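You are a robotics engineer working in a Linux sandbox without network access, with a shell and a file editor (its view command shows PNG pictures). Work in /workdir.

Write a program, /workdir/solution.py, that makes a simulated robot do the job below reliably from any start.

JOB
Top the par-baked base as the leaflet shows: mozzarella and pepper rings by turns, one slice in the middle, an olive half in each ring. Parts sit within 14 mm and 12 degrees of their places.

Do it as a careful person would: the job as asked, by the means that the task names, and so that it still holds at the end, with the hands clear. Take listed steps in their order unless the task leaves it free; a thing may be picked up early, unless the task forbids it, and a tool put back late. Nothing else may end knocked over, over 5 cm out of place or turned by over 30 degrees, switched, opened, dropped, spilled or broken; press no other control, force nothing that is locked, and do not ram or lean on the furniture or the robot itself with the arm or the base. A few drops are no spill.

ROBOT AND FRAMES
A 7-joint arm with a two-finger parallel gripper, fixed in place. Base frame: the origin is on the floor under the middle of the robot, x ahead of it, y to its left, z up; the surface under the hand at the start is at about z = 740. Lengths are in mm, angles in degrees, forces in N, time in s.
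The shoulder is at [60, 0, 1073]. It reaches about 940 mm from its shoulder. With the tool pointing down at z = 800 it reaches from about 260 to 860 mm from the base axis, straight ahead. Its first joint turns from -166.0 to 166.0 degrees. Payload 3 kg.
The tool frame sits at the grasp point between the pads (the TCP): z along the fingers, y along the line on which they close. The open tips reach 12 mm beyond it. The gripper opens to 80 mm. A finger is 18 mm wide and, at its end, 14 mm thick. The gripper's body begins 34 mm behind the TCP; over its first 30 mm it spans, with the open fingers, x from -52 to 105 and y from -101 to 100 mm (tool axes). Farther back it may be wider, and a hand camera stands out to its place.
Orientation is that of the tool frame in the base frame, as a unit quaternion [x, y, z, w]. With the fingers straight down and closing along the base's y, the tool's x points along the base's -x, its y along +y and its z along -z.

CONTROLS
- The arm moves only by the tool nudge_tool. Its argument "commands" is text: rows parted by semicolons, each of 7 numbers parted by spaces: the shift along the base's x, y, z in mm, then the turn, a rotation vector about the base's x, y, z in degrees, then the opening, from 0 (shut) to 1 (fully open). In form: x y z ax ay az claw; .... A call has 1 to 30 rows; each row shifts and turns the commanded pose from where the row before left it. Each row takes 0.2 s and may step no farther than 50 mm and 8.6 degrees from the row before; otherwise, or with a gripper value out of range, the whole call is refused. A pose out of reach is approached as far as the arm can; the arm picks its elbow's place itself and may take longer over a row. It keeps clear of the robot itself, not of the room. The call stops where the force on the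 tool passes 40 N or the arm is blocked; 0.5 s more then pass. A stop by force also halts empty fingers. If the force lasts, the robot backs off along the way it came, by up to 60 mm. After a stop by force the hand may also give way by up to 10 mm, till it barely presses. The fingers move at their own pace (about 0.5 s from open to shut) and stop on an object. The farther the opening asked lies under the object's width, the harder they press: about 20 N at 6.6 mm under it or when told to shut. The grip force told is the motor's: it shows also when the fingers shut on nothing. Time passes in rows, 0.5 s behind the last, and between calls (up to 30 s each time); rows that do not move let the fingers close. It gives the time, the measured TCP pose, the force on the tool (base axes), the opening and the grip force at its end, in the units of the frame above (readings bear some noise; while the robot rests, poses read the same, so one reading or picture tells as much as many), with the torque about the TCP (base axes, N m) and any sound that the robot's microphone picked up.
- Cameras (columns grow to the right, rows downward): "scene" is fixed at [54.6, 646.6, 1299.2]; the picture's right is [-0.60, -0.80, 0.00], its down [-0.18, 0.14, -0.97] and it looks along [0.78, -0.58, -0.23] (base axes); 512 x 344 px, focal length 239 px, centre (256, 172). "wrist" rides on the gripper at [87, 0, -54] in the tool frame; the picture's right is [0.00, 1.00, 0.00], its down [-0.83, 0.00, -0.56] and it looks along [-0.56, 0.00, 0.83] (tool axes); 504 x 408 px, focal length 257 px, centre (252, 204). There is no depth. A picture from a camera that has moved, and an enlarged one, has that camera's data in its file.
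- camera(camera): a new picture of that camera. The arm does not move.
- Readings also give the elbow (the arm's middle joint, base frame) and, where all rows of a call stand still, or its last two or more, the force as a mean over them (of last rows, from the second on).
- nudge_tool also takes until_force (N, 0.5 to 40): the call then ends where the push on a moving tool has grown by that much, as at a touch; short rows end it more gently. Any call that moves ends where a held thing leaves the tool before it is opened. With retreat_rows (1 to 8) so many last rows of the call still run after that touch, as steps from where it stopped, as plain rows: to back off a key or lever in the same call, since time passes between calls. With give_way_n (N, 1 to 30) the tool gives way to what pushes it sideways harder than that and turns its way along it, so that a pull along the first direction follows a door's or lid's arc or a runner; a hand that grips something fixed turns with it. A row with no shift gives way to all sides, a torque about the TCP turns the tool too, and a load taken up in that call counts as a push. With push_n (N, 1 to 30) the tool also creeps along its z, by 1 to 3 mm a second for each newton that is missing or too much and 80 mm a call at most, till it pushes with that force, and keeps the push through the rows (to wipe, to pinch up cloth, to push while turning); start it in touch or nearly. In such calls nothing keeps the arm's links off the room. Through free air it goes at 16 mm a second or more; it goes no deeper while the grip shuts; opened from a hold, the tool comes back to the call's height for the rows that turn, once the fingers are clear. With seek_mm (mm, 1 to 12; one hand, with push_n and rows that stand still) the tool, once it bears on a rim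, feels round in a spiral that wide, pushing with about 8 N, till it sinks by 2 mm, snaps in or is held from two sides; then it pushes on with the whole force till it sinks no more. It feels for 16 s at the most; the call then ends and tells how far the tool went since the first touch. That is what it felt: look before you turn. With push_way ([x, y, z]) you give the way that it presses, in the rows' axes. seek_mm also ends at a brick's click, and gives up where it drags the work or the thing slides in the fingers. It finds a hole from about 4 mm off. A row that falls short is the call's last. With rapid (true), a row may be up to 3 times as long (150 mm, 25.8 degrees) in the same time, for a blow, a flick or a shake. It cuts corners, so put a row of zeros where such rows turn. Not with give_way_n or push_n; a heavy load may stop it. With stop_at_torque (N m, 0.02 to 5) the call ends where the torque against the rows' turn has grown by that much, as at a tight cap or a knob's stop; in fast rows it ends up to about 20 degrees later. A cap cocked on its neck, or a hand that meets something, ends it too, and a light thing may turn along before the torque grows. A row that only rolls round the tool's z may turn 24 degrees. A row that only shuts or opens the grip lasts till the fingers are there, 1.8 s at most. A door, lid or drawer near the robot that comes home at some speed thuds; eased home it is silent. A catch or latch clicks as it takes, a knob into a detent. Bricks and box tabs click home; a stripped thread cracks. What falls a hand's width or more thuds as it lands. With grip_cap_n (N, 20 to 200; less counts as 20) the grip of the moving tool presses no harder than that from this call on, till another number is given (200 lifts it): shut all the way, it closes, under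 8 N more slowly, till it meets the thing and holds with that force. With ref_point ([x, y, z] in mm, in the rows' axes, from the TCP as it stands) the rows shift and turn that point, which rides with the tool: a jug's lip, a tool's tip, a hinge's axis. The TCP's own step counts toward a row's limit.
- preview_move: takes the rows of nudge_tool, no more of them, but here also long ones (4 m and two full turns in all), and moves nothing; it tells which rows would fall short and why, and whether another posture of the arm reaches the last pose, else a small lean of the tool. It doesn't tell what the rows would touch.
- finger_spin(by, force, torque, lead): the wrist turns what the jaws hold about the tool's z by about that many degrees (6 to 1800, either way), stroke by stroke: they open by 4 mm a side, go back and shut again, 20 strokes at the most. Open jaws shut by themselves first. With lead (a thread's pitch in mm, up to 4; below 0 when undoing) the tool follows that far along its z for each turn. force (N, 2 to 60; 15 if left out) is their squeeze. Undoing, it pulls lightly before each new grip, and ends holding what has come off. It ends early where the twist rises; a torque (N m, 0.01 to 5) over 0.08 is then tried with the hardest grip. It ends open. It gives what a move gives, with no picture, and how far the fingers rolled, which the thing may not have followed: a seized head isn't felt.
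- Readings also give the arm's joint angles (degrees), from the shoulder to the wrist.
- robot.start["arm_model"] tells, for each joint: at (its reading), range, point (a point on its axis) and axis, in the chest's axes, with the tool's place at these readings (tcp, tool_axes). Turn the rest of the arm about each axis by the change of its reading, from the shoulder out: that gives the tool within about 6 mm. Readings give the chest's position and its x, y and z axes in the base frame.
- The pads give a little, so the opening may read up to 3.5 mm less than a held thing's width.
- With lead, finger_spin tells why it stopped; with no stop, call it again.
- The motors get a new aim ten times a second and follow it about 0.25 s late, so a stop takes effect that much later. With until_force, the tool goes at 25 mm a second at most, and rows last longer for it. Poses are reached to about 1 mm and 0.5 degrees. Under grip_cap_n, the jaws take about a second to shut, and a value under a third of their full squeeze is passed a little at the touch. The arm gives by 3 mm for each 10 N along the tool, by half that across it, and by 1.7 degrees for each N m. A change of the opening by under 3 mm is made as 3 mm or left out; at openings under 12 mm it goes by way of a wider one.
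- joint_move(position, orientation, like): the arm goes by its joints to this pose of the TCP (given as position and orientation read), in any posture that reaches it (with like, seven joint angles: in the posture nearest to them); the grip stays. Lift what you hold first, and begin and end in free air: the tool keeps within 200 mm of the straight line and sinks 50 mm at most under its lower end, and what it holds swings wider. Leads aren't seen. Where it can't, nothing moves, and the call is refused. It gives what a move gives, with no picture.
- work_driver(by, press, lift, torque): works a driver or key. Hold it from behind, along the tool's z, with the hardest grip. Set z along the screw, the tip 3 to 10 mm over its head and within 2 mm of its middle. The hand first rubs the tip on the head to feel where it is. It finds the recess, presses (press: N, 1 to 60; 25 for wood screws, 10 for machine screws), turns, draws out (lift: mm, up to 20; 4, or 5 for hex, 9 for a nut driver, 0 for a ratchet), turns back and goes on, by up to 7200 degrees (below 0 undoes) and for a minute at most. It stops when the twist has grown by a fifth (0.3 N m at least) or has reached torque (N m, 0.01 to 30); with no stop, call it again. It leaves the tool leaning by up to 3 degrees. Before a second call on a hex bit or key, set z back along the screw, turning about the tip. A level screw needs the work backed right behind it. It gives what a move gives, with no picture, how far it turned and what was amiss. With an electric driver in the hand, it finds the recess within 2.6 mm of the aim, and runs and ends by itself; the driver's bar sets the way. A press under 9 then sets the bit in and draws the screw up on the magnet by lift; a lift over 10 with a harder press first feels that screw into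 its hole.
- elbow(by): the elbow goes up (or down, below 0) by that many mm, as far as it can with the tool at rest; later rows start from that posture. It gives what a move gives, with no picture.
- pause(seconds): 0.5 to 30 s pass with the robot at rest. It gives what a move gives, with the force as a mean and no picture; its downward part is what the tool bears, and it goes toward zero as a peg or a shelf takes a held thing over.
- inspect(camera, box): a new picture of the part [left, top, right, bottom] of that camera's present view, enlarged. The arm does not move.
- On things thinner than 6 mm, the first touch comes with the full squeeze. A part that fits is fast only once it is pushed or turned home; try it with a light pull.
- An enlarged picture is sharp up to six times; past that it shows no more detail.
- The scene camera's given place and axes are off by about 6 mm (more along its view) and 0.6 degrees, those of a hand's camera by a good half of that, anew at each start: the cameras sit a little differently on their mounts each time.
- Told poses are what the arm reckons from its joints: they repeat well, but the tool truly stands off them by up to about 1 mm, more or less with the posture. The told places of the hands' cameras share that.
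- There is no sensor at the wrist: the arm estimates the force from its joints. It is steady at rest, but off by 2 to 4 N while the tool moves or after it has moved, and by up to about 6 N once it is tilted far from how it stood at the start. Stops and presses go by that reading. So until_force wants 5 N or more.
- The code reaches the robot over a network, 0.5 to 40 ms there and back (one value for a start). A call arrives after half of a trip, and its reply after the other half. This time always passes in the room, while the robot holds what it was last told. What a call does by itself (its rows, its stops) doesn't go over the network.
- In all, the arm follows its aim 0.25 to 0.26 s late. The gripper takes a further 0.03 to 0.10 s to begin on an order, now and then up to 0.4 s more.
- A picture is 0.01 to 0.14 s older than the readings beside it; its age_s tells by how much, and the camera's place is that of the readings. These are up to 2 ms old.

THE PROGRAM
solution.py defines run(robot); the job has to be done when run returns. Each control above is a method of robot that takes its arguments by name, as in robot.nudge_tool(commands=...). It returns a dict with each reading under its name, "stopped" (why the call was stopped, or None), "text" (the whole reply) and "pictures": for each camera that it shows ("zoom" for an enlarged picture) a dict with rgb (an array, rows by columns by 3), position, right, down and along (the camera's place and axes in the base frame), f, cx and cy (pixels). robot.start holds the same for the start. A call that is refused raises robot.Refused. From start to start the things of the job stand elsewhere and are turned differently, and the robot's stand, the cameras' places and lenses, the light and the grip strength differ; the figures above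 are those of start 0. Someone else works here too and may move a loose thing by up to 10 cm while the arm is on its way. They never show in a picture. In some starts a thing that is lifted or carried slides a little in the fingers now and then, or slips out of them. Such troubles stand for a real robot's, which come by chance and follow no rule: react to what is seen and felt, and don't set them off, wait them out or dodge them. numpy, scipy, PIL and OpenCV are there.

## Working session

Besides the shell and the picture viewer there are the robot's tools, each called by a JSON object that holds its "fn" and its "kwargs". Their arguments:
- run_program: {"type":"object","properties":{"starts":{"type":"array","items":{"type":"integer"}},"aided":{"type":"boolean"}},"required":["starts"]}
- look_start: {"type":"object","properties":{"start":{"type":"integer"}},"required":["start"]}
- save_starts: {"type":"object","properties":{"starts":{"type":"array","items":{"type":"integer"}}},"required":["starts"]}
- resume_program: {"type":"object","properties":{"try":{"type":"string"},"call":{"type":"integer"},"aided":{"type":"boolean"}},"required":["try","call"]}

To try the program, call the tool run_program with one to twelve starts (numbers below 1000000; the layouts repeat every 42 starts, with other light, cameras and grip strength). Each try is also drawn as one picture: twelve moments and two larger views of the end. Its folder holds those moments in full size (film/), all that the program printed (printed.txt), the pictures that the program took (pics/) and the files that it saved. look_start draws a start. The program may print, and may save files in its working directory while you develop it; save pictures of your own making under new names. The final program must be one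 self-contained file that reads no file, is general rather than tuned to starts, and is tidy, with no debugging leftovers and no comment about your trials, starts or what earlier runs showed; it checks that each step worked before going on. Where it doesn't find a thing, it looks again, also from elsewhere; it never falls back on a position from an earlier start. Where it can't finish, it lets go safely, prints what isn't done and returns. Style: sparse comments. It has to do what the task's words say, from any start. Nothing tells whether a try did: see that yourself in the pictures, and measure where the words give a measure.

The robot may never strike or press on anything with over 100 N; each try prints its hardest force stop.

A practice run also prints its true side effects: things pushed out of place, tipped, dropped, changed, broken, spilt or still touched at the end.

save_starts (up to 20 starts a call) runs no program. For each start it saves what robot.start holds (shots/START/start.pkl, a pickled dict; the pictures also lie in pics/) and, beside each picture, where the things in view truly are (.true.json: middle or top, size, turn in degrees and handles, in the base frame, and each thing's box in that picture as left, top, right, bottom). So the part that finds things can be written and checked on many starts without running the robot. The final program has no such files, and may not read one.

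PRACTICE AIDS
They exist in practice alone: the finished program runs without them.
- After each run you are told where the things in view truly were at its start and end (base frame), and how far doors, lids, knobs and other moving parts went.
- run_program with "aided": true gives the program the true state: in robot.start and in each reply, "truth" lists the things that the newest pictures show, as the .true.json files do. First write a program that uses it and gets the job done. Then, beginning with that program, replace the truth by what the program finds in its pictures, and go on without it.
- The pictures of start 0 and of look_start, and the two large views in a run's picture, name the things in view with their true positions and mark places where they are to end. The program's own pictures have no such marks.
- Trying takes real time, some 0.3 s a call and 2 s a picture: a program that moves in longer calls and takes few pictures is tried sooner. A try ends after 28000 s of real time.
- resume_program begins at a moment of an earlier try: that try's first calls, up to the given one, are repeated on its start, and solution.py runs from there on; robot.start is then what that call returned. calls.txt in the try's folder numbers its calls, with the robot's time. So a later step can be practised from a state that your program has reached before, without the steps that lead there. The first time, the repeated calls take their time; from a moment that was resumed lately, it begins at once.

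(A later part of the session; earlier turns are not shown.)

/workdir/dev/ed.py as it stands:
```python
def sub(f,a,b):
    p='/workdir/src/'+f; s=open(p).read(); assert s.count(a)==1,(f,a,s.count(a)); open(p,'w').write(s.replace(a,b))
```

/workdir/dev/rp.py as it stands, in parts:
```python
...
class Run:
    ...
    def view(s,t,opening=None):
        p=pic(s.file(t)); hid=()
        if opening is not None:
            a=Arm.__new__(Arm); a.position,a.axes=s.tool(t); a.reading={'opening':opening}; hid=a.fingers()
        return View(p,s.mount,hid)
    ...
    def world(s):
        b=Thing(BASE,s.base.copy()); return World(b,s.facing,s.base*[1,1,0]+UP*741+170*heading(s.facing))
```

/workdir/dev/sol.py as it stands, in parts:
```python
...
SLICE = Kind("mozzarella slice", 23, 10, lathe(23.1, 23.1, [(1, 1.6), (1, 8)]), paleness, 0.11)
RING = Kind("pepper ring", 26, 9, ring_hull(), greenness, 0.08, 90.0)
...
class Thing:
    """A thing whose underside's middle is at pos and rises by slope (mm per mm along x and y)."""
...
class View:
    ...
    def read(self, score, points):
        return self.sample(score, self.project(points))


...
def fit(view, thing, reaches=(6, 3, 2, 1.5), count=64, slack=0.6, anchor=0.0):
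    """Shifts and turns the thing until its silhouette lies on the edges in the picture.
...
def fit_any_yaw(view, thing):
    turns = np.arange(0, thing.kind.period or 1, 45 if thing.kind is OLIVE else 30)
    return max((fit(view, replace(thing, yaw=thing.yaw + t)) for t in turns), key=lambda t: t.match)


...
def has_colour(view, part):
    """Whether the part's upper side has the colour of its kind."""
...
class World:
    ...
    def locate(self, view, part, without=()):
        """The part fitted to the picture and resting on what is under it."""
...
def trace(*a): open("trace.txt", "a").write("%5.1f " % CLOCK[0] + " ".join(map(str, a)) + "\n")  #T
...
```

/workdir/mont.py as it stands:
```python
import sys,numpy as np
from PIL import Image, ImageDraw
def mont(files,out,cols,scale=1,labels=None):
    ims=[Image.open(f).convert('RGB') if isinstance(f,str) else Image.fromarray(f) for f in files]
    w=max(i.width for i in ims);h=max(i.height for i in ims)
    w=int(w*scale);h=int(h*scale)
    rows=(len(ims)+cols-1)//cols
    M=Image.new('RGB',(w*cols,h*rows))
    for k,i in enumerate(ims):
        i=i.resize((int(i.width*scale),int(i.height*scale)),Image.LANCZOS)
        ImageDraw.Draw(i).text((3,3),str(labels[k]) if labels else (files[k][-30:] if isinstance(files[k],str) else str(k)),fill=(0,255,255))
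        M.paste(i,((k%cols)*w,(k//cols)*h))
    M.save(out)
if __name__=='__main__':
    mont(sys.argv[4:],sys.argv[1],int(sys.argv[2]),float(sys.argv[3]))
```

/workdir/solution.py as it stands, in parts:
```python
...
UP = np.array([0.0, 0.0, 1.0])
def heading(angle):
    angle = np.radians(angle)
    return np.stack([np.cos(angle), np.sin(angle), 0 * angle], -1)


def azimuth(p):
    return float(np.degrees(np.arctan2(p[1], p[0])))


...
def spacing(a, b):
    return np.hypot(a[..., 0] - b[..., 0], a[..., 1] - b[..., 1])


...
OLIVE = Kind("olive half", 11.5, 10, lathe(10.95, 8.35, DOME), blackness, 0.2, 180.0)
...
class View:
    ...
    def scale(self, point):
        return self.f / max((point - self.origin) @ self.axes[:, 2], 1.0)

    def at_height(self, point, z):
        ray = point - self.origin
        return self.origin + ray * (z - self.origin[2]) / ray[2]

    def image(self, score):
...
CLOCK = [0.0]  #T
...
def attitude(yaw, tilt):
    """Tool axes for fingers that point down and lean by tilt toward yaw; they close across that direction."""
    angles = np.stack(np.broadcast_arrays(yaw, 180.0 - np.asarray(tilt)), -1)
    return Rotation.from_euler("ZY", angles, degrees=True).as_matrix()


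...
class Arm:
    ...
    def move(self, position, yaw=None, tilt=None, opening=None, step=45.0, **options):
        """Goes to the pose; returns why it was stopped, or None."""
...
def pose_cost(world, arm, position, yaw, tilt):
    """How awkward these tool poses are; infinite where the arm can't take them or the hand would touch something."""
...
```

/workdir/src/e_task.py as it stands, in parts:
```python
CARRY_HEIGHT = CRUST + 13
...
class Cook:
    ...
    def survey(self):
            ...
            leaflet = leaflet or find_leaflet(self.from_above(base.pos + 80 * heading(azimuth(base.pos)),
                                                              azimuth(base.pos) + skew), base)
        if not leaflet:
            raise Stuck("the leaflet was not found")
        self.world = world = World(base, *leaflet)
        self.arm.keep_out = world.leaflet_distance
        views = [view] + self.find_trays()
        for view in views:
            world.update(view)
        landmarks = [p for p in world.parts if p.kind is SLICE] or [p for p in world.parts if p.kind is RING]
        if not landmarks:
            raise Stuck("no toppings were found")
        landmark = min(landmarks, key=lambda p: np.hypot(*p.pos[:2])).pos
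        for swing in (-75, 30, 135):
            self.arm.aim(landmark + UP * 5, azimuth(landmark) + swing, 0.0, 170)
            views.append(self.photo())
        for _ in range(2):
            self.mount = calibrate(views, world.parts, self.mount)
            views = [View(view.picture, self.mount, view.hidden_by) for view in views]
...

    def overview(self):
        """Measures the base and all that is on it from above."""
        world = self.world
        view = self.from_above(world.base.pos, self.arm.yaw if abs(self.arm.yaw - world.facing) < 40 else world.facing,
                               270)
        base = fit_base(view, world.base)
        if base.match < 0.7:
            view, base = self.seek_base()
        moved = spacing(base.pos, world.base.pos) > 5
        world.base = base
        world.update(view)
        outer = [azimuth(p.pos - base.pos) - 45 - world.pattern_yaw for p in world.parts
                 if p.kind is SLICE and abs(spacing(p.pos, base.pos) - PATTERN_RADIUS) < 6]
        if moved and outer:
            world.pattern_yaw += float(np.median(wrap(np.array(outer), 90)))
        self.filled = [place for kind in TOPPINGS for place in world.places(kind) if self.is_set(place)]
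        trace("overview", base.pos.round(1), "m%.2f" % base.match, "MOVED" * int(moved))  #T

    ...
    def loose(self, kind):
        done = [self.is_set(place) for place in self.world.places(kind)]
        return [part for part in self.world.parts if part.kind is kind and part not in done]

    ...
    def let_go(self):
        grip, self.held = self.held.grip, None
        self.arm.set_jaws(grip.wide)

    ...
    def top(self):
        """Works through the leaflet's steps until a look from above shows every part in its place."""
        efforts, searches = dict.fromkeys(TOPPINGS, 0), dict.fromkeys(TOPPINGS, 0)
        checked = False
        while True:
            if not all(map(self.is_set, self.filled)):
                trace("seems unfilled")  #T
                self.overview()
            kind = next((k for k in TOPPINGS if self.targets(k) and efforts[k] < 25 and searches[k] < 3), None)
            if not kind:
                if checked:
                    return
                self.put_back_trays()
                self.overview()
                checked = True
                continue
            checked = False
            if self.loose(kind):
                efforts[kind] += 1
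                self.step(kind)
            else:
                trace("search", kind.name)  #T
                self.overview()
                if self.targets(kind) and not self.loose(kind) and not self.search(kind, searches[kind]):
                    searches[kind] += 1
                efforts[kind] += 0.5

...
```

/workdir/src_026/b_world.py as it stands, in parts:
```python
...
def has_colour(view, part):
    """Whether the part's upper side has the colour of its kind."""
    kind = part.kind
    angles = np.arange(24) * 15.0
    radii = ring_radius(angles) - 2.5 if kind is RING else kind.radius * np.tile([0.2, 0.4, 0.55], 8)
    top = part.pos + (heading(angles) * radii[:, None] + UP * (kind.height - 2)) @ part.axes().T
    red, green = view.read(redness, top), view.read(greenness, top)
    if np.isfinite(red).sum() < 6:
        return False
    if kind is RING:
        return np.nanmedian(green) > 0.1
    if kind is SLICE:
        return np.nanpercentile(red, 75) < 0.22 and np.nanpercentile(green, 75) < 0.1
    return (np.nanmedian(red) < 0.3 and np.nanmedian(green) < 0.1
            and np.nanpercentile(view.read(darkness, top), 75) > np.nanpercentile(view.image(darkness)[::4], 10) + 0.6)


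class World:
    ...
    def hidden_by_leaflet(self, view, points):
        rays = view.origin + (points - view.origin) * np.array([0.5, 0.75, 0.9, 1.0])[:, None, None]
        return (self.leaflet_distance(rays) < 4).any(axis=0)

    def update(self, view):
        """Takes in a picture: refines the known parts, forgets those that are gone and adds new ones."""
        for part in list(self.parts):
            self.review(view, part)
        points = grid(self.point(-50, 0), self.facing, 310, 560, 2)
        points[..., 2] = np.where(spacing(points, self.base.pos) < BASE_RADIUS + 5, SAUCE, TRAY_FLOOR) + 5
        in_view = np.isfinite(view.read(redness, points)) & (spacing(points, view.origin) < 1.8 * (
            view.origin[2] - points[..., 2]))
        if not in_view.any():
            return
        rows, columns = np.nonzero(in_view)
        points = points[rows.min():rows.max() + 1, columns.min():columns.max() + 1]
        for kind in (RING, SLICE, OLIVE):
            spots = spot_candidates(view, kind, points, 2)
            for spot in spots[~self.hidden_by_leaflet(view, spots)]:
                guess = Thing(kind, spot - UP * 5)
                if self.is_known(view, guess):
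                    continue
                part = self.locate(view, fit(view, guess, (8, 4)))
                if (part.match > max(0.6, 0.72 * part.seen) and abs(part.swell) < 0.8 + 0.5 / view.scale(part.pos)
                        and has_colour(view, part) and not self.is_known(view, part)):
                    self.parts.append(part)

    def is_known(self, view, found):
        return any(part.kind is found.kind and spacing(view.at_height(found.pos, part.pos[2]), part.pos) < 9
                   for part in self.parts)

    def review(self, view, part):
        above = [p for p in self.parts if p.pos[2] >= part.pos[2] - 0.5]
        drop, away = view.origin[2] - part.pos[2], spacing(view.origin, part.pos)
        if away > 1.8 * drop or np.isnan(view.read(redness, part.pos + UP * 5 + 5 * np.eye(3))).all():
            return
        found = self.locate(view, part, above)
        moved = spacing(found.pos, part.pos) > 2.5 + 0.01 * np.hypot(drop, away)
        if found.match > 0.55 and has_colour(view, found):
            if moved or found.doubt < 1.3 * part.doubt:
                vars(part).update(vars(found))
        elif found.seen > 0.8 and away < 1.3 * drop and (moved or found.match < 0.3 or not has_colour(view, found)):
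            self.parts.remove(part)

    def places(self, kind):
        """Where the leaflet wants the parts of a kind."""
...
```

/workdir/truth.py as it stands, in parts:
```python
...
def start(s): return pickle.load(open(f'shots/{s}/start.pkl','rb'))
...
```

```bash
cd /workdir; grep -h "height" runs/029*/trace.txt; grep -v "  shut\|   STOP" runs/029_start91/trace.txt | cut -c1-190 | head -130
```

```text
 45.3 height [3.7 3.6]
 43.1 height [-0.1 -0.3]
 43.1 height [-0.2 -0.2]
 42.9 height [-0.1  0.4]
 41.8 height [-0.3 -0.1]
 43.6 height [0.5 0.4]
 43.5 height [0.4 0.4]
 42.5 height [0.4 0.5]
 21.0 mount [ 2.8  0.6  7.1 -0.3 -0.2 -0. ] base [712.3 -71.1 759. ] facing 0.4 [5, 4, 4] 2
 41.8 height [-0.3 -0.1]
 45.9 pick mozzarella slice [630.1 167.5 744. ] yaw -0 m0.92  grip 30/0 w57/43.0 c0.0 now [-0.3 -0.1] 0.97/1.00
 50.4   hand [-1.1 -0.2 14.2] yaw 0.1 m0.36/0.61 sw-0.1 True w43.2 F0.9
 52.0   hand [-2.2 -0.6 14.2] yaw 0.1 m0.45/0.61 sw0.7 True w43.2 F0.7
 54.3   hand [-2.5  0.7 14.2] yaw 0.1 m0.47/0.61 sw0.5 True w43.2 F1.1
 56.5   put [ 766.4 -124.5  759. ] drop 2.5 yaw -22 [0.4 0.4 0.1]
 59.9   -> [-1.7 -0.   0. ] yaw 0.0 m0.94
 64.9 pick mozzarella slice [748.7 260.6 744. ] yaw -0 m0.92  grip 38/0 w57/43.0 c0.0 now [-0.2  0.3] 0.94/1.00
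 69.8   hand [ 0.  -0.8 14.6] yaw 0.2 m0.39/0.61 sw0.1 True w42.6 F0.7
 73.4   hand [-0.9 -1.2 14.6] yaw 0.2 m0.41/0.59 sw0.6 True w42.6 F0.9
 75.8   put [ 658.9 -125.2  759. ] drop 2.5 yaw 23 [ 0.2 -0.2 -0.5]
 79.1   -> [-0.2 -1.7  0. ] yaw -0.0 m1.00
 85.3 pick mozzarella slice [714.6 176.4 744. ] yaw 0 m0.88  grip 30/0 w57/43.0 c0.0 now [-0.2  0.4] 0.97/1.00
 90.0   hand [-1.2 -2.3 14.7] yaw 0.1 m0.41/0.62 sw0.9 True w42.9 F0.7
 92.6   hand [-0.8 -1.5 14.7] yaw 0.1 m0.45/0.61 sw0.6 True w42.9 F0.7
 95.0   put [712.3 -71.1 759. ] drop 2.5 yaw 15 [-0.5 -0.6 -0.2]
 98.3   -> [-0.5 -1.9  0. ] yaw 0.0 m1.00
103.0 pick mozzarella slice [663.2 251.3 744. ] yaw -0 m0.92  grip 38/0 w57/43.0 c0.0 now [ 0.1 -0.2] 0.83/1.00
107.9   hand [-0.6 -2.3 14. ] yaw -0.3 m0.48/0.64 sw0.3 True w43.6 F0.8
110.7   hand [-0.3 -2.1 14. ] yaw -0.3 m0.56/0.62 sw0.2 True w43.6 F0.8
113.1   put [765.7 -17.  759. ] drop 2.5 yaw 23 [-0.6  0.5 -0.2]
116.4   -> [ 0.6 -1.1  0. ] yaw 0.0 m0.95
120.7 pick mozzarella slice [799.  185.5 744. ] yaw 0 m0.88  grip 30/0 w57/43.0 c0.0 now [-0.4  0.4] 0.91/1.00
125.3   hand [ 0.1 -3.  14.9] yaw -0.1 m0.41/0.62 sw0.7 True w42.6 F0.8
127.9   hand [-0.6 -1.4 14.9] yaw -0.1 m0.39/0.62 sw0.3 True w42.6 F1.1
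130.1   put [658.2 -17.7 759. ] drop 2.5 yaw -22 [0.1 0.1 0.2]
133.5   -> [-0.  -0.9  0. ] yaw 0.0 m0.95
138.3 pick pepper ring [ 727.  -299.2  744. ] yaw 20 m0.97  grip -25/0 w58/42.0 c0.1 now [-0.3 -0. ] 0.97/1.00
143.1   hand [-0.5 -1.5 14.6] yaw 2.2 m0.44/0.61 sw0.5 True w43.6 F6.9
146.0   hand [ 1.7 -0.8 14.6] yaw -3.9 m0.52/0.59 sw0.6 True w43.6 F7.0
148.0   put [711.8   4.9 759. ] drop 10.0 yaw 45 [-0.2 -0.1 -0. ]
151.3   -> [ 1.2 -0.2  0. ] yaw 0.7 m1.00
156.5 pick pepper ring [ 719.6 -379.4  744. ] yaw 11 m1.00  grip 56/0 w58/42.0 c0.2 now [ 0.  -0.1] 1.00/1.00
161.0   hand [-0.3 -2.  14.4] yaw 0.3 m0.52/0.61 sw0.4 True w43.9 F6.6
163.7   hand [ -4.2 -11.3  14.4] yaw 29.5 m0.08/0.69 sw0.1 False w40.9 F0.1
166.8   LOST
169.6 seems unfilled
171.7 overview [712.2 -71.2 759. ] m1.00 
171.7 search mozzarella slice
173.3 overview [712.3 -70.9 759. ] m1.00 
175.2 search mozzarella slice
177.3 overview [712.4 -71.5 759. ] m1.00 
179.3 search mozzarella slice
181.3 overview [712.2 -71.1 759. ] m1.00 
184.7 search mozzarella slice
186.8 overview [712.3 -70.9 759. ] m1.00 
188.7 search mozzarella slice
190.8 overview [712.2 -71.  759. ] m1.00 
192.9 search mozzarella slice
195.0 overview [712.2 -71.2 759. ] m1.00 
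196.9 search mozzarella slice
198.9 overview [712.3 -71.2 759. ] m1.00 
202.4 search mozzarella slice
204.4 overview [712.3 -71.2 759. ] m1.00 
206.5 search mozzarella slice
208.5 overview [712.3 -71.2 759. ] m1.00 
211.9 search mozzarella slice
213.9 overview [712.3 -71.1 759. ] m1.00 
227.2 search mozzarella slice
229.3 overview [712.2 -71.2 759. ] m1.00 
231.3 search mozzarella slice
233.5 overview [712.3 -71.1 759. ] m1.00 
247.4 search mozzarella slice
249.6 overview [712.2 -71.1 759. ] m1.00 
251.5 search mozzarella slice
253.6 overview [712.3 -71.  759. ] m1.00 
270.5 pick pepper ring [ 660.4 -106.7  759. ] yaw 3 m0.69  grip 48/0 w58/42.0 c0.2 now [0.8 1.3] 0.44/1.00
280.4 pick pepper ring [ 662.2 -109.3  759. ] yaw 3 m0.64  grip 48/0 w58/42.0 c1.5 now [-0.9  3. ] 0.44/1.00
285.0   hand [ 5.  -0.6 14.1] yaw 2.3 m0.28/0.67 sw0.0 False w46.2 F13.2
286.1   hand [ 4.4 -5.  14.1] yaw 10.7 m0.25/0.78 sw0.4 False w46.2 F13.2
288.4   put [636.3 -71.5 759. ] drop 8.5 yaw 45 [-0.3  0.3 -0.4]
291.7   -> [0. 0. 0.] yaw 0.0 m0.00
291.7 seems unfilled
295.1 overview [712.1 -71.  759. ] m0.98 
299.9 pick pepper ring [633.6 -73.2 759. ] yaw 77 m0.62  grip 32/0 w58/42.0 c1.2 now [-0.3 -0.9] 0.41/1.00
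304.2   hand [12.8  0.5 13.9] yaw 32.5 m0.23/0.72 sw0.2 False w44.2 F7.0
306.7   put [636.1 -71.4 759. ] drop 8.5 yaw 45 [ 0.2 -0.2  0.3]
310.0   -> [ 0.  -0.9  0. ] yaw 1.9 m0.62
314.8 pick pepper ring [ 806.7 -306.7  744. ] yaw 39 m1.00  grip -6/10 w58/42.0 c0.9 now [-1.3 -0.1] 0.95/1.00
319.5   hand [ 1.3 -1.8 15.6] yaw 3.7 m0.53/0.61 sw0.6 True w43.9 F6.7
321.8   hand [ 2.8 -0.9 15.3] yaw -8.7 m0.47/0.58 sw0.5 True w43.9 F6.5
323.9   put [788.1 -70.5 759. ] drop 10.0 yaw 45 [-0.4 -0.5  0.3]
327.2   -> [ 1.3 -0.5  0. ] yaw -0.5 m1.00
330.5 push pepper ring [ 816.4 -405.8  744. ] None
330.5 slide white tray [ 718.3 -338.6  740. ] -5.4 [-49.8   4.7   0. ] (array([ 585.7, -326. ,  758.3]), '-95 c0.4')
338.5   rim w2.6 F22.8
341.2   rim w2.6 F23.2 [2.0, -1.4, -1.1]
347.8   -> [ 669.9 -334.8  740. ] (array([ 670.1, -335.4,  740. ]), '-5.6 m1.00')
350.4 push pepper ring [ 767.7 -402.7  744. ] (array([ 765.6, -402.6,  761. ]), array([ 740.2, -377.2,  761. ]), '-0/10')
366.8 pick pepper ring [ 747.7 -379.2  744. ] yaw -44 m1.00  grip 1/0 w58/42.0 c0.4 now [-0.5 -0.3] 0.97/1.00
371.3   hand [-0.8 -2.4 14.8] yaw 2.3 m0.53/0.64 sw0.9 True w43.9 F6.1
373.7   hand [ 0.7 -0.9 14.8] yaw -3.4 m0.44/0.61 sw0.8 True w43.9 F6.1
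375.9   put [ 712.6 -147.   759. ] drop 8.5 yaw 45 [ 0.3  0.2 -0.1]
379.2   -> [ 1.3 -0.4  0. ] yaw 0.3 m1.00
379.2 seems unfilled
382.0 overview [712.1 -71.1 759. ] m1.00 
389.4 pick olive half [ 615.3 -294.5  744. ] yaw -9 m1.00  grip -9/0 w28/13.8 c0.0 now [-0.3 -0.1] 1.00/1.00
394.2   hand [-0.2 -1.1 14.3] yaw -0.3 m0.53/0.53 sw0.2 True w16.2 F9.6
397.5   hand [ 1.7 -0.5 14.3] yaw 0.7 m0.48/0.48 sw0.2 True w16.2 F9.6
399.8   put [712.7   4.7 759. ] drop 10.0 yaw 90 [-0.4 -0.1  0.3]
403.1   -> [ 0.2 -0.1  0. ] yaw 0.4 m1.00
409.0 pick olive half [ 608.7 -364.3  744. ] yaw -21 m1.00  grip -21/0 w28/13.8 c0.0 now [-0.6  0.3] 1.00/1.00
413.6   hand [-0.  -0.5 14.3] yaw 4.2 m0.50/0.50 sw0.2 True w16.2 F8.6
417.1   hand [ 1.9 -0.8 14.3] yaw 2.9 m0.48/0.48 sw0.1 True w16.2 F8.2
420.5   put [789.1 -70.9 759. ] drop 10.0 yaw 87 [-0.3 -0.6 -0.5]
423.8   -> [-0.1 -0.9  0. ] yaw 1.7 m1.00
429.6 pick olive half [ 573.5 -290.5  744. ] yaw -22 m1.00  grip -22/0 w28/13.8 c0.1 now [-0.1  0.1] 1.00/1.00
434.3   hand [ 0.8 -0.9 14.4] yaw 2.4 m0.50/0.50 sw0.1 True w16.2 F9.7
438.1   hand [ 3.3 -0.5 14.4] yaw 2.5 m0.45/0.50 sw-0.0 True w16.2 F9.6
440.3   put [637.2 -72.7 759. ] drop 10.0 yaw 88 [ 0.8 -0.3  4.9]
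443.6   -> [ 5.2  7.  10.2] yaw -23.8 m0.95
443.6 seems unfilled
447.6 overview [712.2 -71.  759. ] m0.98 
449.6 push pepper ring [636.4 -48.3 759. ] None
453.5 push pepper ring [636.3 -48.3 759. ] None
462.7 hover failed mozzarella slice [629.5 -82.2 766.1] 0.859375
471.1 pick olive half [647.2 -80.3 759. ] yaw 224 m0.80  grip -61/0 w33/18.5 c2.8 now [ 3.9 -3.7] 0.19/1.00
482.4 pick olive half [647.5 -80.1 759. ] yaw 226 m0.75  grip -66/0 w32/18.1 c4.1 now [ 0.7 -5.8] 0.20/1.00
494.7 push pepper ring [635.9 -48.  759. ] None
500.1 pick olive half [648. -80. 759.] yaw 222 m0.72  grip -63/0 w33/18.5 c5.2 now [ 1.4 -5. ] 0.20/1.00
506.5 push pepper ring [636.3 -47.8 759. ] None
528.9 pick olive half [647.9 -80.2 759. ] yaw 225 m0.78  grip 90/-20 w31/16.5 c6.1 now [-0.7 -5.2] 0.17/1.00
568.4 pick mozzarella slice [629.9 -83.5 762.9] yaw -0 m0.59 [0.   0.27 0.  ] grip 38/-25 w57/43.0 c6.5 now [-0.5  0. ] 0.75/1.00
573.9 push pepper ring [633.9 -48.6 759. ] None
578.1 pick mozzarella slice [630.8 -83.9 759. ] yaw -0 m0.78  grip -7/0 w57/43.0 c2.2 now [-0.3  0.5] 0.78/1.00
583.2   hand [-1.3 -1.5 14.4] yaw -0.4 m0.41/0.64 sw-0.3 True w43.2 F0.9
585.8   hand [-0.6  4.6 14.4] yaw -0.4 m0.30/0.66 sw-0.2 False w43.2 F0.6
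588.8   put [642.8 180.3 744. ] drop 2.5 yaw 30 [0.7 0.6 3.8]
592.1   -> [ 0.3 -1.9  0. ] yaw 0.0 m0.91
```

View /workdir/runs/029_start91/film.png

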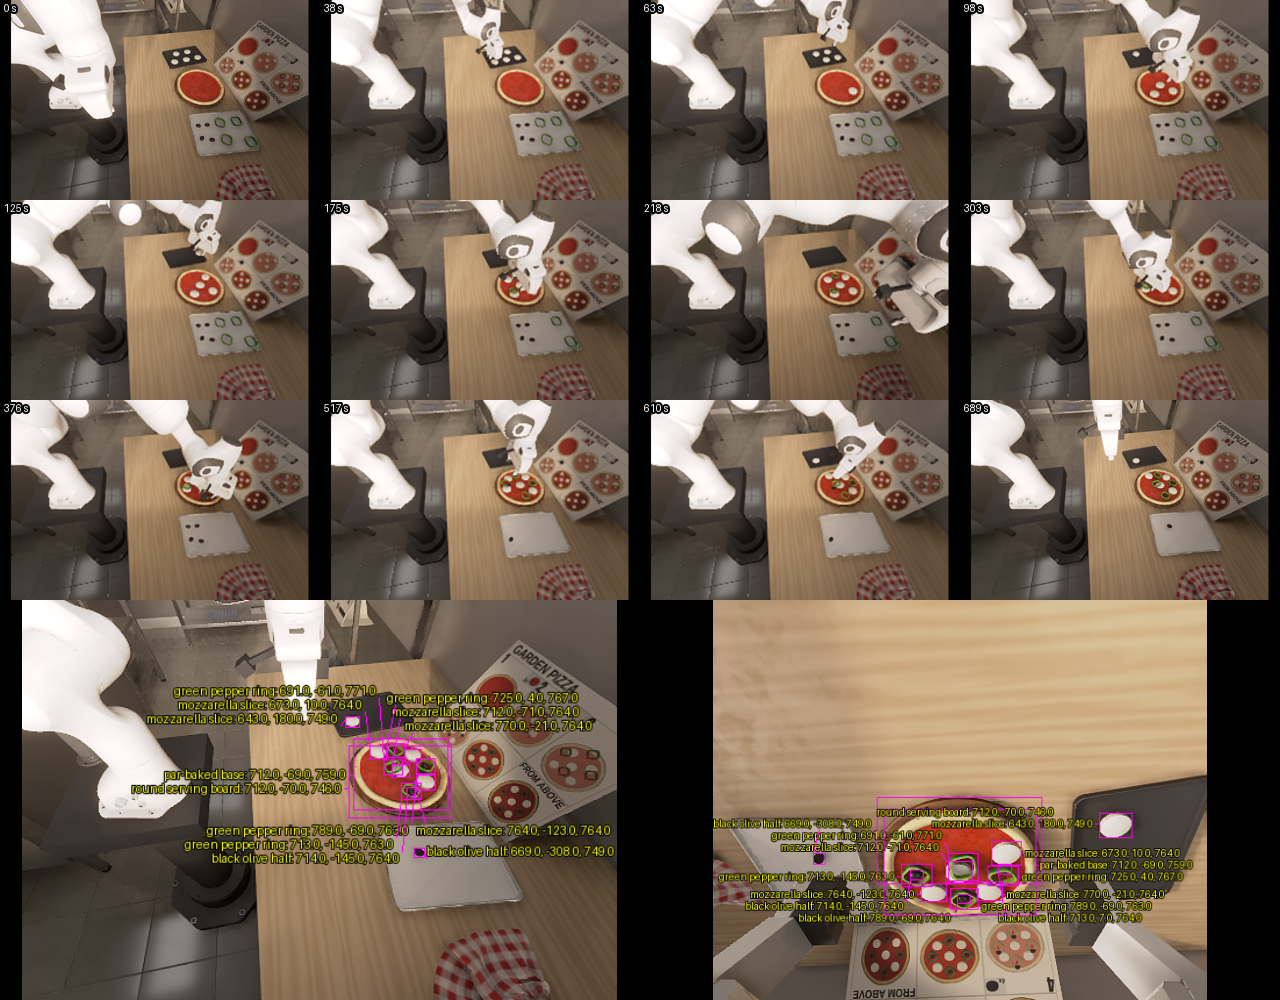

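```bash
cd /workdir; cat pics.py; python3 pics.py 029_start91 /tmp/a.png 3 1.0 163.7 166.8 169.6 171.7 268 270.5 285 291.7 295.1; cat dev/rp.py dev/sv.py
```

```text
import sys,glob,os
from mont import mont
def pictures(run):
    d=glob.glob('/workdir/runs/'+run)[0]
    ts=[float(l.split()[1]) for l in open(d+'/calls.txt') if 'camera' in l or 'inspect' in l]
    fs=sorted((f for f in glob.glob(d+'/pics/*.png') if not os.path.basename(f).startswith('000')),key=lambda f:int(os.path.basename(f).split('_')[0]))
    return list(zip(ts,fs))
if __name__=='__main__':
    P=pictures(sys.argv[1]); sel=[]
    for a in sys.argv[5:]:
        if '-' in a: lo,hi=map(float,a.split('-')); sel+=[p for p in P if lo<=p[0]<=hi]
        else: sel.append(min(P,key=lambda p:abs(p[0]-float(a))))
    mont([f for t,f in sel],sys.argv[2],int(sys.argv[3]),float(sys.argv[4]),['%.1f %s'%(t,os.path.basename(f)) for t,f in sel])
import sys,json,numpy as np,re
sys.path[:0]=['/workdir','/workdir/dev']
from PIL import Image
from pics import pictures
from sol import *
import sol
def pic(f):
    d=json.load(open(f[:-4]+'.json')); d['rgb']=np.array(Image.open(f).convert('RGB')); return d
def nums(s): return np.array([float(x) for x in re.findall(r'-?\d+\.?\d*(?:e-?\d+)?',s)])
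class Run:
    def __init__(s,name):
        import glob
        s.dir=glob.glob('/workdir/runs/'+name)[0]; s.P=pictures(name); s.T=open(s.dir+'/trace.txt').read().splitlines()
        n=nums([l for l in s.T if 'mount' in l][0]); s.mount=n[1:7]; s.base=n[7:10]; s.facing=n[10]
    def file(s,t): return min(s.P,key=lambda p:abs(p[0]-t))[1]
    def view(s,t,opening=None):
        p=pic(s.file(t)); hid=()
        if opening is not None:
            a=Arm.__new__(Arm); a.position,a.axes=s.tool(t); a.reading={'opening':opening}; hid=a.fingers()
        return View(p,s.mount,hid)
    def tool(s,t):
        p=pic(s.file(t)); C=np.array([p['right'],p['down'],p['along']]).T
        al=CAMERA_ALONG/np.linalg.norm(CAMERA_ALONG); r=np.array([0,1.,0]); Ct=np.array([r,np.cross(al,r),al]).T
        ax=C@Ct.T; return np.array(p['position'])-ax@CAMERA,ax
    def world(s):
        b=Thing(BASE,s.base.copy()); return World(b,s.facing,s.base*[1,1,0]+UP*741+170*heading(s.facing))
from rp import *
import glob,os,pickle
def survey(n,verbose=False):
    R=Run(n); tm=float([l for l in R.T if 'mount' in l][0].split()[0])
    ts=[p[0] for p in R.P if 'wrist' in p[1] and p[0]<=tm+.3]
    V=[R.view(t,80) for t in ts]; V=[View(v.picture,np.zeros(6),v.hidden_by) for v in V]
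    while True:
        B=find_base(V[0])
        if B and B.match>.75 and np.linalg.norm(V[0].project(B.pos)-V[0].centre)<60: break
        V.pop(0)
    W=World(B,*find_leaflet(V[0],B))
    for side in(-1,1):
        c=W.point(0,side*275); W.trays.append(next(t for t in (find_tray(v,c,W.facing) for v in sorted(V[1:-3],key=lambda v:abs(v.project(c)-v.centre)[0])) if t and t.match>.7))
    for v in V[:-3]: W.update(v)
    m=np.zeros(6)
    for _ in range(2):
        m=calibrate(V,W.parts,m); V=[View(v.picture,m,v.hidden_by) for v in V]
        W.base=fit_base(V[0],W.base); W.trays=[max((fit_tray(v,t) for v in V),key=lambda t:t.match) for t in W.trays]; W.parts=[]
        for v in V: W.update(v)
        if verbose: print(m.round(1),len(W.parts))
    W.facing,W.leaflet=find_leaflet(V[0],W.base); W.pattern_yaw=W.facing
    return R,W,m,V
if __name__=='__main__':
    for d in sorted(sum((glob.glob('/workdir/runs/'+p) for p in sys.argv[1:]),[])):
        R,W,m,V=survey(os.path.basename(d))
        ys=[float(re.search(r'\[\s*(\S+)\s+(\S+)',l)[2]) for l in R.T if ' hand ' in l and 'True' in l]
        print(d[-11:],R.mount,m.round(1),len(W.parts),'hand y %.1f'%np.median(ys),'-> %.1f'%(np.median(ys)+m[0]-R.mount[0]+np.radians(m[4]-R.mount[4])*110))
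```

View /tmp/a.png

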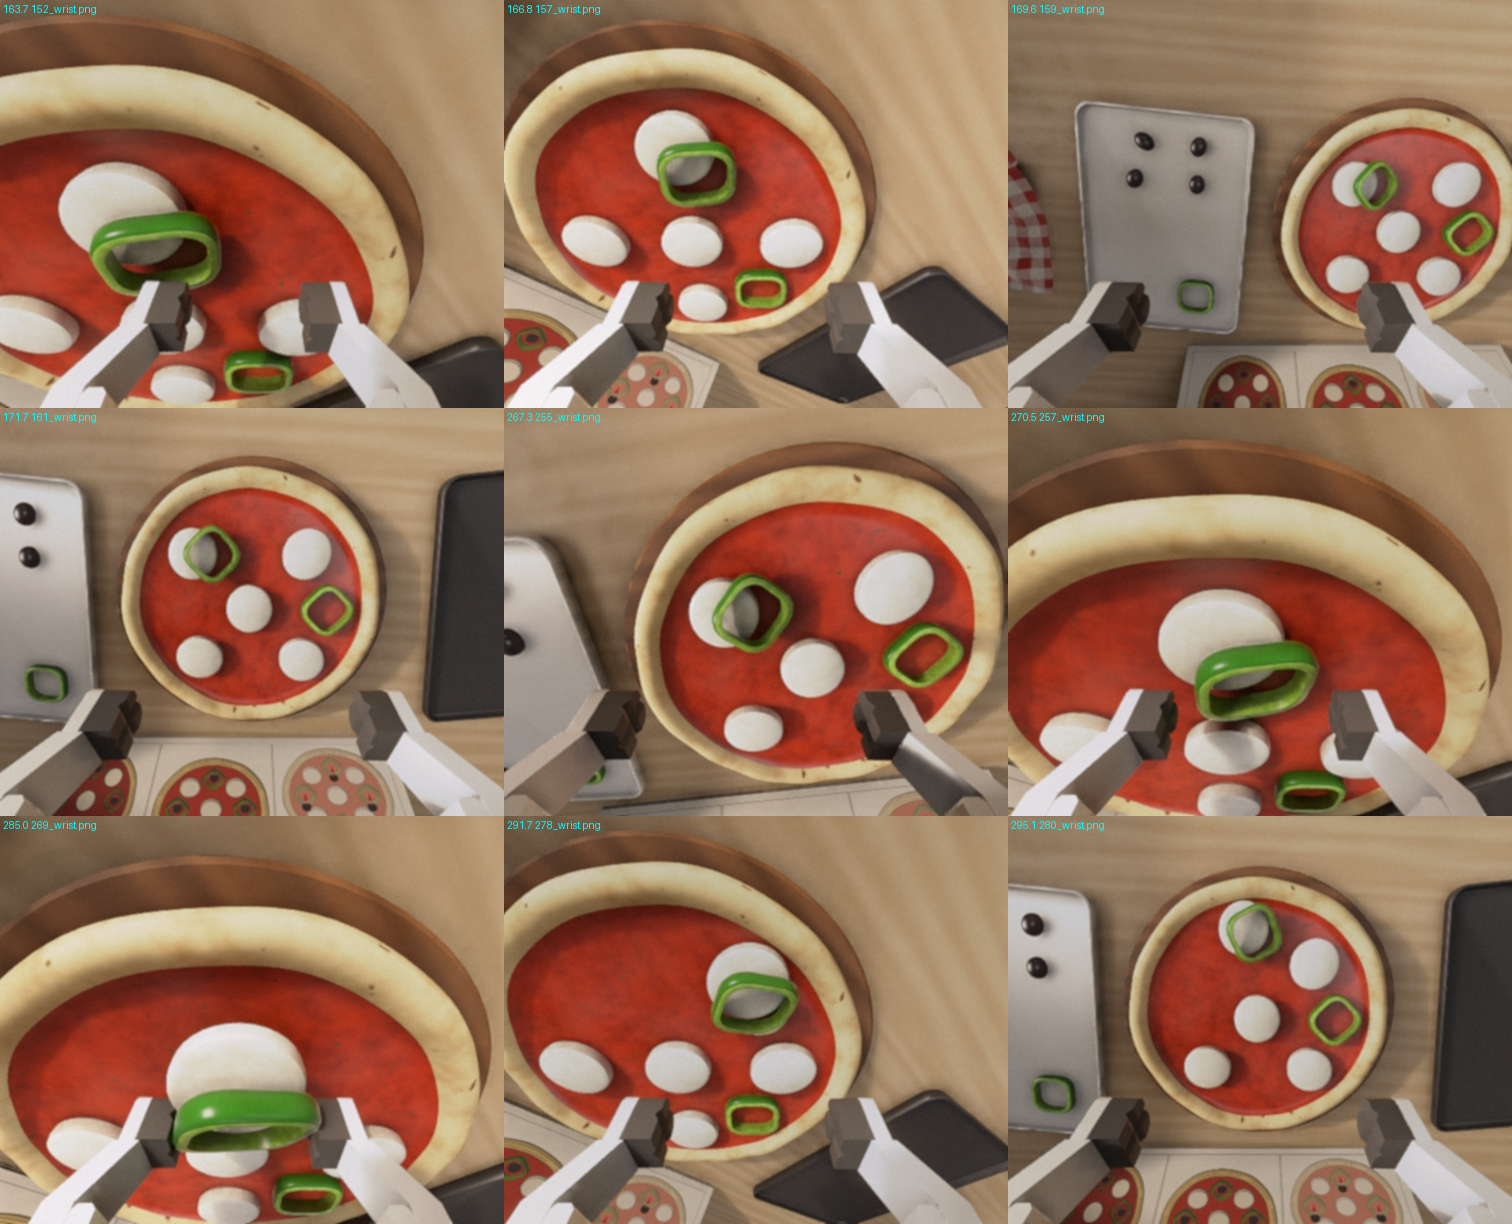

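```bash
cd /workdir; for d in runs/0[12]*; do [ -f $d/trace.txt ] || continue; python3 - $d <<'E'
import sys,re
d=sys.argv[1]; L=open(d+'/trace.txt').read().splitlines()
last=None; n=0; k=0
for i,l in enumerate(L):
    if ' pick ' in l: last=l; k+=1
    if 'LOST' in l:
        nxt=next((m for m in L[i:] if ' pick ' in m),'')
        print(d[5:],'#%d'%k,last[:52].strip(),'| lost',l.split()[0],'| next',nxt[11:95])
E
done; ls runs | wc -l
```

```text
021_start16 #1 40.0 pick mozzarella slice [224.4 737.1 744. ] yaw | lost 53.0 | next mozzarella slice [313.8 719.  744. ] yaw 0 m0.94  grip 82/0 w57/43.0 c0.0 now [-0.7 
021_start20 #2 50.8 pick mozzarella slice [593.5 166.2 744. ] yaw | lost 61.8 | next mozzarella slice [678.5 163.2 744. ] yaw -0 m0.97  grip 30/0 w57/43.0 c0.0 now [-0.3
023_start48 #18 223.3 pick pepper ring [785.  255.4 744. ] yaw -26 m | lost 234.3 | next pepper ring [558.2 383.5 759. ] yaw -42 m1.00  grip 93/0 w58/42.0 c0.1 now [-0.5 -2.
023_start51 #9 196.2 pick pepper ring [ 770.8 -282.5  744. ] yaw -1 | lost 206.8 | next pepper ring [ 726.6 -155.8  749. ] yaw -4 m1.00 [0.   0.24 0.  ] grip 86/10 w62/47.5
025_start57 #10 201.5 pick pepper ring [ 779.5 -333.6  744. ] yaw 32 | lost 211.4 | next pepper ring [ 736.7 -246.   744. ] yaw 10 m1.00  grip -35/0 w58/42.0 c0.1 now [-0.4 
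025_start59 #8 161.2 pick pepper ring [ 672.7 -251.2  744. ] yaw 25 | lost 172.1 | next pepper ring [ 672.8 -331.   744. ] yaw 107 m0.98  grip -28/0 w58/42.0 c0.1 now [-0.5
025_start63 #7 149.2 pick pepper ring [645.5 383.  744. ] yaw -27 m | lost 159.6 | next pepper ring [572.9 442.  752.2] yaw -31 m0.72 [ 0.37 -0.07  0.  ] grip 14/10 w58/42.
025_start63 #13 267.3 pick olive half [569.6 310.7 744. ] yaw 32 m1. | lost 279.4 | next olive half [403.6 509.3 769. ] yaw -52 m1.00  grip 128/0 w28/13.8 c0.2 now [ 0.4 -0.
025_start70 #7 153.7 pick pepper ring [ 753.5 -280.4  744. ] yaw 2 | lost 163.6 | next pepper ring [ 673.5 -280.7  744. ] yaw 17 m0.98  grip -28/0 w58/42.0 c0.1 now [ 0.1 
026_start75 #7 139.1 pick pepper ring [ 766.2 -246.3  744. ] yaw 41 | lost 150.4 | next pepper ring [ 686.3 -241.9  744. ] yaw 22 m1.00  grip -23/0 w58/42.0 c0.1 now [-0. -
026_start81 #11 209.7 pick olive half [ 658.2 -314.   744. ] yaw -1 | lost 220.9 | next olive half [717.5 -64.6 769. ] yaw -86 m1.00  grip 94/0 w28/13.8 c0.2 now [ 0.2 -0.2
026_start82 #14 292.3 pick olive half [ 558.2 -280.5  744. ] yaw 53 | lost 302.7 | next 
029_start91 #7 156.5 pick pepper ring [ 719.6 -379.4  744. ] yaw 11 | lost 166.8 | next pepper ring [ 660.4 -106.7  759. ] yaw 3 m0.69  grip 48/0 w58/42.0 c0.2 now [0.8 1.3
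029_start92 #2 71.6 pick mozzarella slice [655.  170.3 744. ] yaw | lost 83.3 | next mozzarella slice [717.7 -80.2 759. ] yaw -0 m1.00  grip 8/0 w57/43.0 c0.0 now [ 0.  
99
```

```bash
cd /workdir/dev; cat > t91.py <<'E'
from rp import *
R=Run('029_start91'); W=R.world()
for t,op in ((166.8,58),(169.6,80),(171.7,80),(267.3,58),(295.1,80)):
    v=R.view(t,op)
    p=Thing(SLICE,np.array([658.7,-126.9,759.]) if t<280 else np.array([630,-82,759.]))
    f=W.locate(v,p)
    print(t,f.pos.round(1),'%.2f/%.2f'%(f.match,f.seen),has_colour(v,f),has_colour(v,p))
    W.parts=[f]
    r=W.locate(v,fit_any_yaw(v,fit(v,Thing(RING,np.array([660,-107,759.]) if t<280 else np.array([634,-73,759.])),(8,4))))
    print('   ring',r.pos.round(1),r.slope.round(2),'%.0f %.2f/%.2f sw%.1f'%(r.yaw,r.match,r.seen,r.swell),has_colour(v,r))
    W.parts=[]
E
python3 t91.py
```

```text
166.8 [ 658.6 -126.8  759. ] 0.88/1.00 False False
   ring [ 658.8 -108.9  766.9] [-0.   -0.37  0.  ] 0 0.81/1.00 sw0.6 True
169.6 [ 659.3 -127.   759. ] 0.88/1.00 False False
   ring [ 659.3 -108.7  766.9] [-0.   -0.37  0.  ] -1 0.97/1.00 sw0.7 True
171.7 [ 659.2 -127.3  759. ] 0.80/1.00 False True
   ring [ 658.9 -108.6  766.9] [-0.   -0.37  0.  ] 88 0.98/1.00 sw0.5 True
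267.3 [ 658.6 -127.1  759. ] 0.88/1.00 False False
   ring [ 658.8 -108.5  766.9] [-0.   -0.37  0.  ] -5 0.95/1.00 sw0.5 True
295.1 [626.8 -85.6 759. ] 0.80/1.00 True True
   ring [632.2 -74.7 768.9] [0. 0. 0.] -20 0.94/1.00 sw-0.2 True
```

```bash
cd /workdir/dev; python3 - <<'E'
from ed import sub
sub('b_world.py', """        return np.nanpercentile(red, 75) < 0.22 and np.nanpercentile(green, 75) < 0.1
    return (np.nanmedian(red) < 0.3 and np.nanmedian(green) < 0.1
            and np.nanpercentile(view.read(darkness, top), 75) > np.nanpercentile(view.image(darkness)[::4], 10) + 0.6)
""", """        return np.nanpercentile(red, 75) < 0.22 and np.nanpercentile(green, 35) < 0.1
    return (np.nanmedian(red) < 0.3 and np.nanmedian(green) < 0.1
            and np.nanpercentile(view.read(darkness, top), 75) > np.nanpercentile(view.image(darkness)[::4], 10) + 0.6)


def lies_under_ring(view, part):
    rim = part.pos + heading(np.arange(24) * 15.0) * 0.85 * part.kind.radius + UP * part.kind.height
    return part.kind is SLICE and np.mean(view.read(greenness, rim) > 0.15) > 0.15 and has_colour(view, part)
""")
sub('b_world.py', """        elif found.seen > 0.8 and away < 1.3 * drop and (moved or found.match < 0.3 or not has_colour(view, found)):
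            self.parts.remove(part)
""", """        elif (found.seen > 0.8 and away < 1.3 * drop and not lies_under_ring(view, part)
              and (moved or found.match < 0.3 or not has_colour(view, found))):
            self.parts.remove(part)
""")
sub('b_world.py', """    def update(self, view):
        \"\"\"Takes in a picture: refines the known parts, forgets those that are gone and adds new ones.\"\"\"
""", """    def update(self, view, missing=None):
        \"\"\"Takes in a picture: refines the known parts, forgets those that are gone and adds new ones.

        Parts of a kind that is missing are also looked for in heaps, where only half of their outline shows.
        \"\"\"
""")
sub('b_world.py', """            for spot in spots[~self.hidden_by_leaflet(view, spots)]:
                guess = Thing(kind, spot - UP * 5)
                if self.is_known(view, guess):
                    continue
                part = self.locate(view, fit(view, guess, (8, 4)))
                if (part.match > max(0.6, 0.72 * part.seen) and abs(part.swell) < 0.8 + 0.5 / view.scale(part.pos)
                        and has_colour(view, part) and not self.is_known(view, part)):
                    self.parts.append(part)

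    def is_known(self, view, found):
        return any(part.kind is found.kind and spacing(view.at_height(found.pos, part.pos[2]), part.pos) < 9
                   for part in self.parts)
""", """            guesses = [Thing(kind, spot - UP * 5) for spot in spots[~self.hidden_by_leaflet(view, spots)]]
            for guess in guesses:
                if not self.is_known(view, guess, 9):
                    part = self.locate(view, fit(view, guess, (8, 4)))
                    self.admit(view, part, max(0.6, 0.72 * part.seen), 9)
            if kind is missing:
                self.sift(view, guesses)

    def sift(self, view, guesses):
        \"\"\"Tries places round each guess for parts that overlap.\"\"\"
        for guess in guesses:
            shifts = heading(np.arange(8) * 45.0) * 0.6 * guess.kind.radius
            tries = [fit(view, replace(guess, pos=guess.pos + shift, yaw=30.0 * i), (10, 6, 3, 2))
                     for i, shift in enumerate(shifts)]
            for part in sorted(tries, key=lambda t: -t.match):
                if part.match > 0.35 and not self.is_known(view, part, 4.5):
                    self.admit(view, self.locate(view, part), 0.45 if guess.kind is SLICE else 0.55, 4.5)

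    def admit(self, view, part, least_match, apart):
        if (part.match > least_match and abs(part.swell) < 0.8 + 0.5 / view.scale(part.pos)
                and has_colour(view, part) and not self.is_known(view, part, apart)):
            trace("   new", part.kind.name, part.pos.round(1), part.slope.round(2), "m%.2f sw%.1f" % (part.match, part.swell), apart) if CLOCK[0] > 45 else 0  #T
            self.parts.append(part)

    def is_known(self, view, found, within):
        return any(part.kind is found.kind and spacing(view.at_height(found.pos, part.pos[2]), part.pos) < within
                   for part in self.parts)
""")
sub('b_world.py', """            self.parts.remove(part)

    def places""", """            trace("   gone", part.kind.name, part.pos.round(1), "m%.2f" % found.match, moved, has_colour(view, found))  #T
            self.parts.remove(part)

    def places""")
sub('e_task.py', """    def overview(self):
""", """    def overview(self, missing=None):
""")
sub('e_task.py', """        world.base = base
        world.update(view)
""", """        world.base = base
        world.update(view, missing)
""")
sub('e_task.py', """            world.update(view)
            if self.loose(kind):
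""", """            world.update(view, kind)
            if self.loose(kind):
""")
sub('e_task.py', """                trace("search", kind.name)  #T
                self.overview()
""", """                trace("search", kind.name)  #T
                self.overview(kind)
""")
E
cat > accident.py <<'E'


_put, _rng, _count, _plan = Cook.put, [], {}, {}


def put(self, place):
    arm, world, held = self.arm, self.world, self.held
    if not _rng:
        _rng.append(np.random.default_rng(int(abs(sum(self.robot.start["position"])) * 10) + SALT))
        r = _rng[0]
        _plan.update({SLICE: [int(r.integers(2, 5))][:N_SLICE], RING: list(r.permutation(np.arange(1, 6))[:N_RING]),
                      OLIVE: list(r.permutation(np.arange(1, 5))[:N_OLIVE])})
    r = _rng[0]
    _count[held.kind] = _count.get(held.kind, 0) + 1
    if _count[held.kind] in _plan[held.kind]:
        for _ in range(50):
            under = world.parts[r.integers(len(world.parts))]
            if spacing(under.pos, world.base.pos) > 130 and r.random() < 0.6:
                continue
            if held.kind is SLICE and under.kind is not SLICE or held.kind is RING and under.kind is SLICE and under.pos[2] < 750:
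                continue
            d = np.sqrt(r.random()) * (under.kind.radius + held.kind.radius - 4)
            spot = (under.pos + d * heading(r.random() * 360)) * [1, 1, 0] + UP * CARRY_HEIGHT
            yaw = azimuth(spot) + r.uniform(-30, 50)
            position = spot - attitude(yaw, held.tilt) @ held.offset
            if np.isfinite(pose_cost(world, arm, position[None], np.array([yaw]), np.array([held.tilt]))[0]):
                arm.move(position, yaw, held.tilt, step=30)
                trace("ACCIDENT", held.kind.name, "at", spot.round(), "on", under.kind.name, under.pos.round(), "d%.0f" % d)
                self.let_go()
                return None
    return _put(self, place)


Cook.put = put
E
cat > acc.sh <<'E'
#!/bin/bash
# acc.sh salt nslice nring nolive
cd /workdir/dev; python3 build.py dev; (echo; echo "SALT, N_SLICE, N_RING, N_OLIVE = $1, $2, $3, $4"; cat accident.py) >> ../solution.py
E
chmod +x acc.sh; ./acc.sh 0 1 2 1; python3 -c "import ast;ast.parse(open('/workdir/solution.py').read())"
```

```text
(no output)
```

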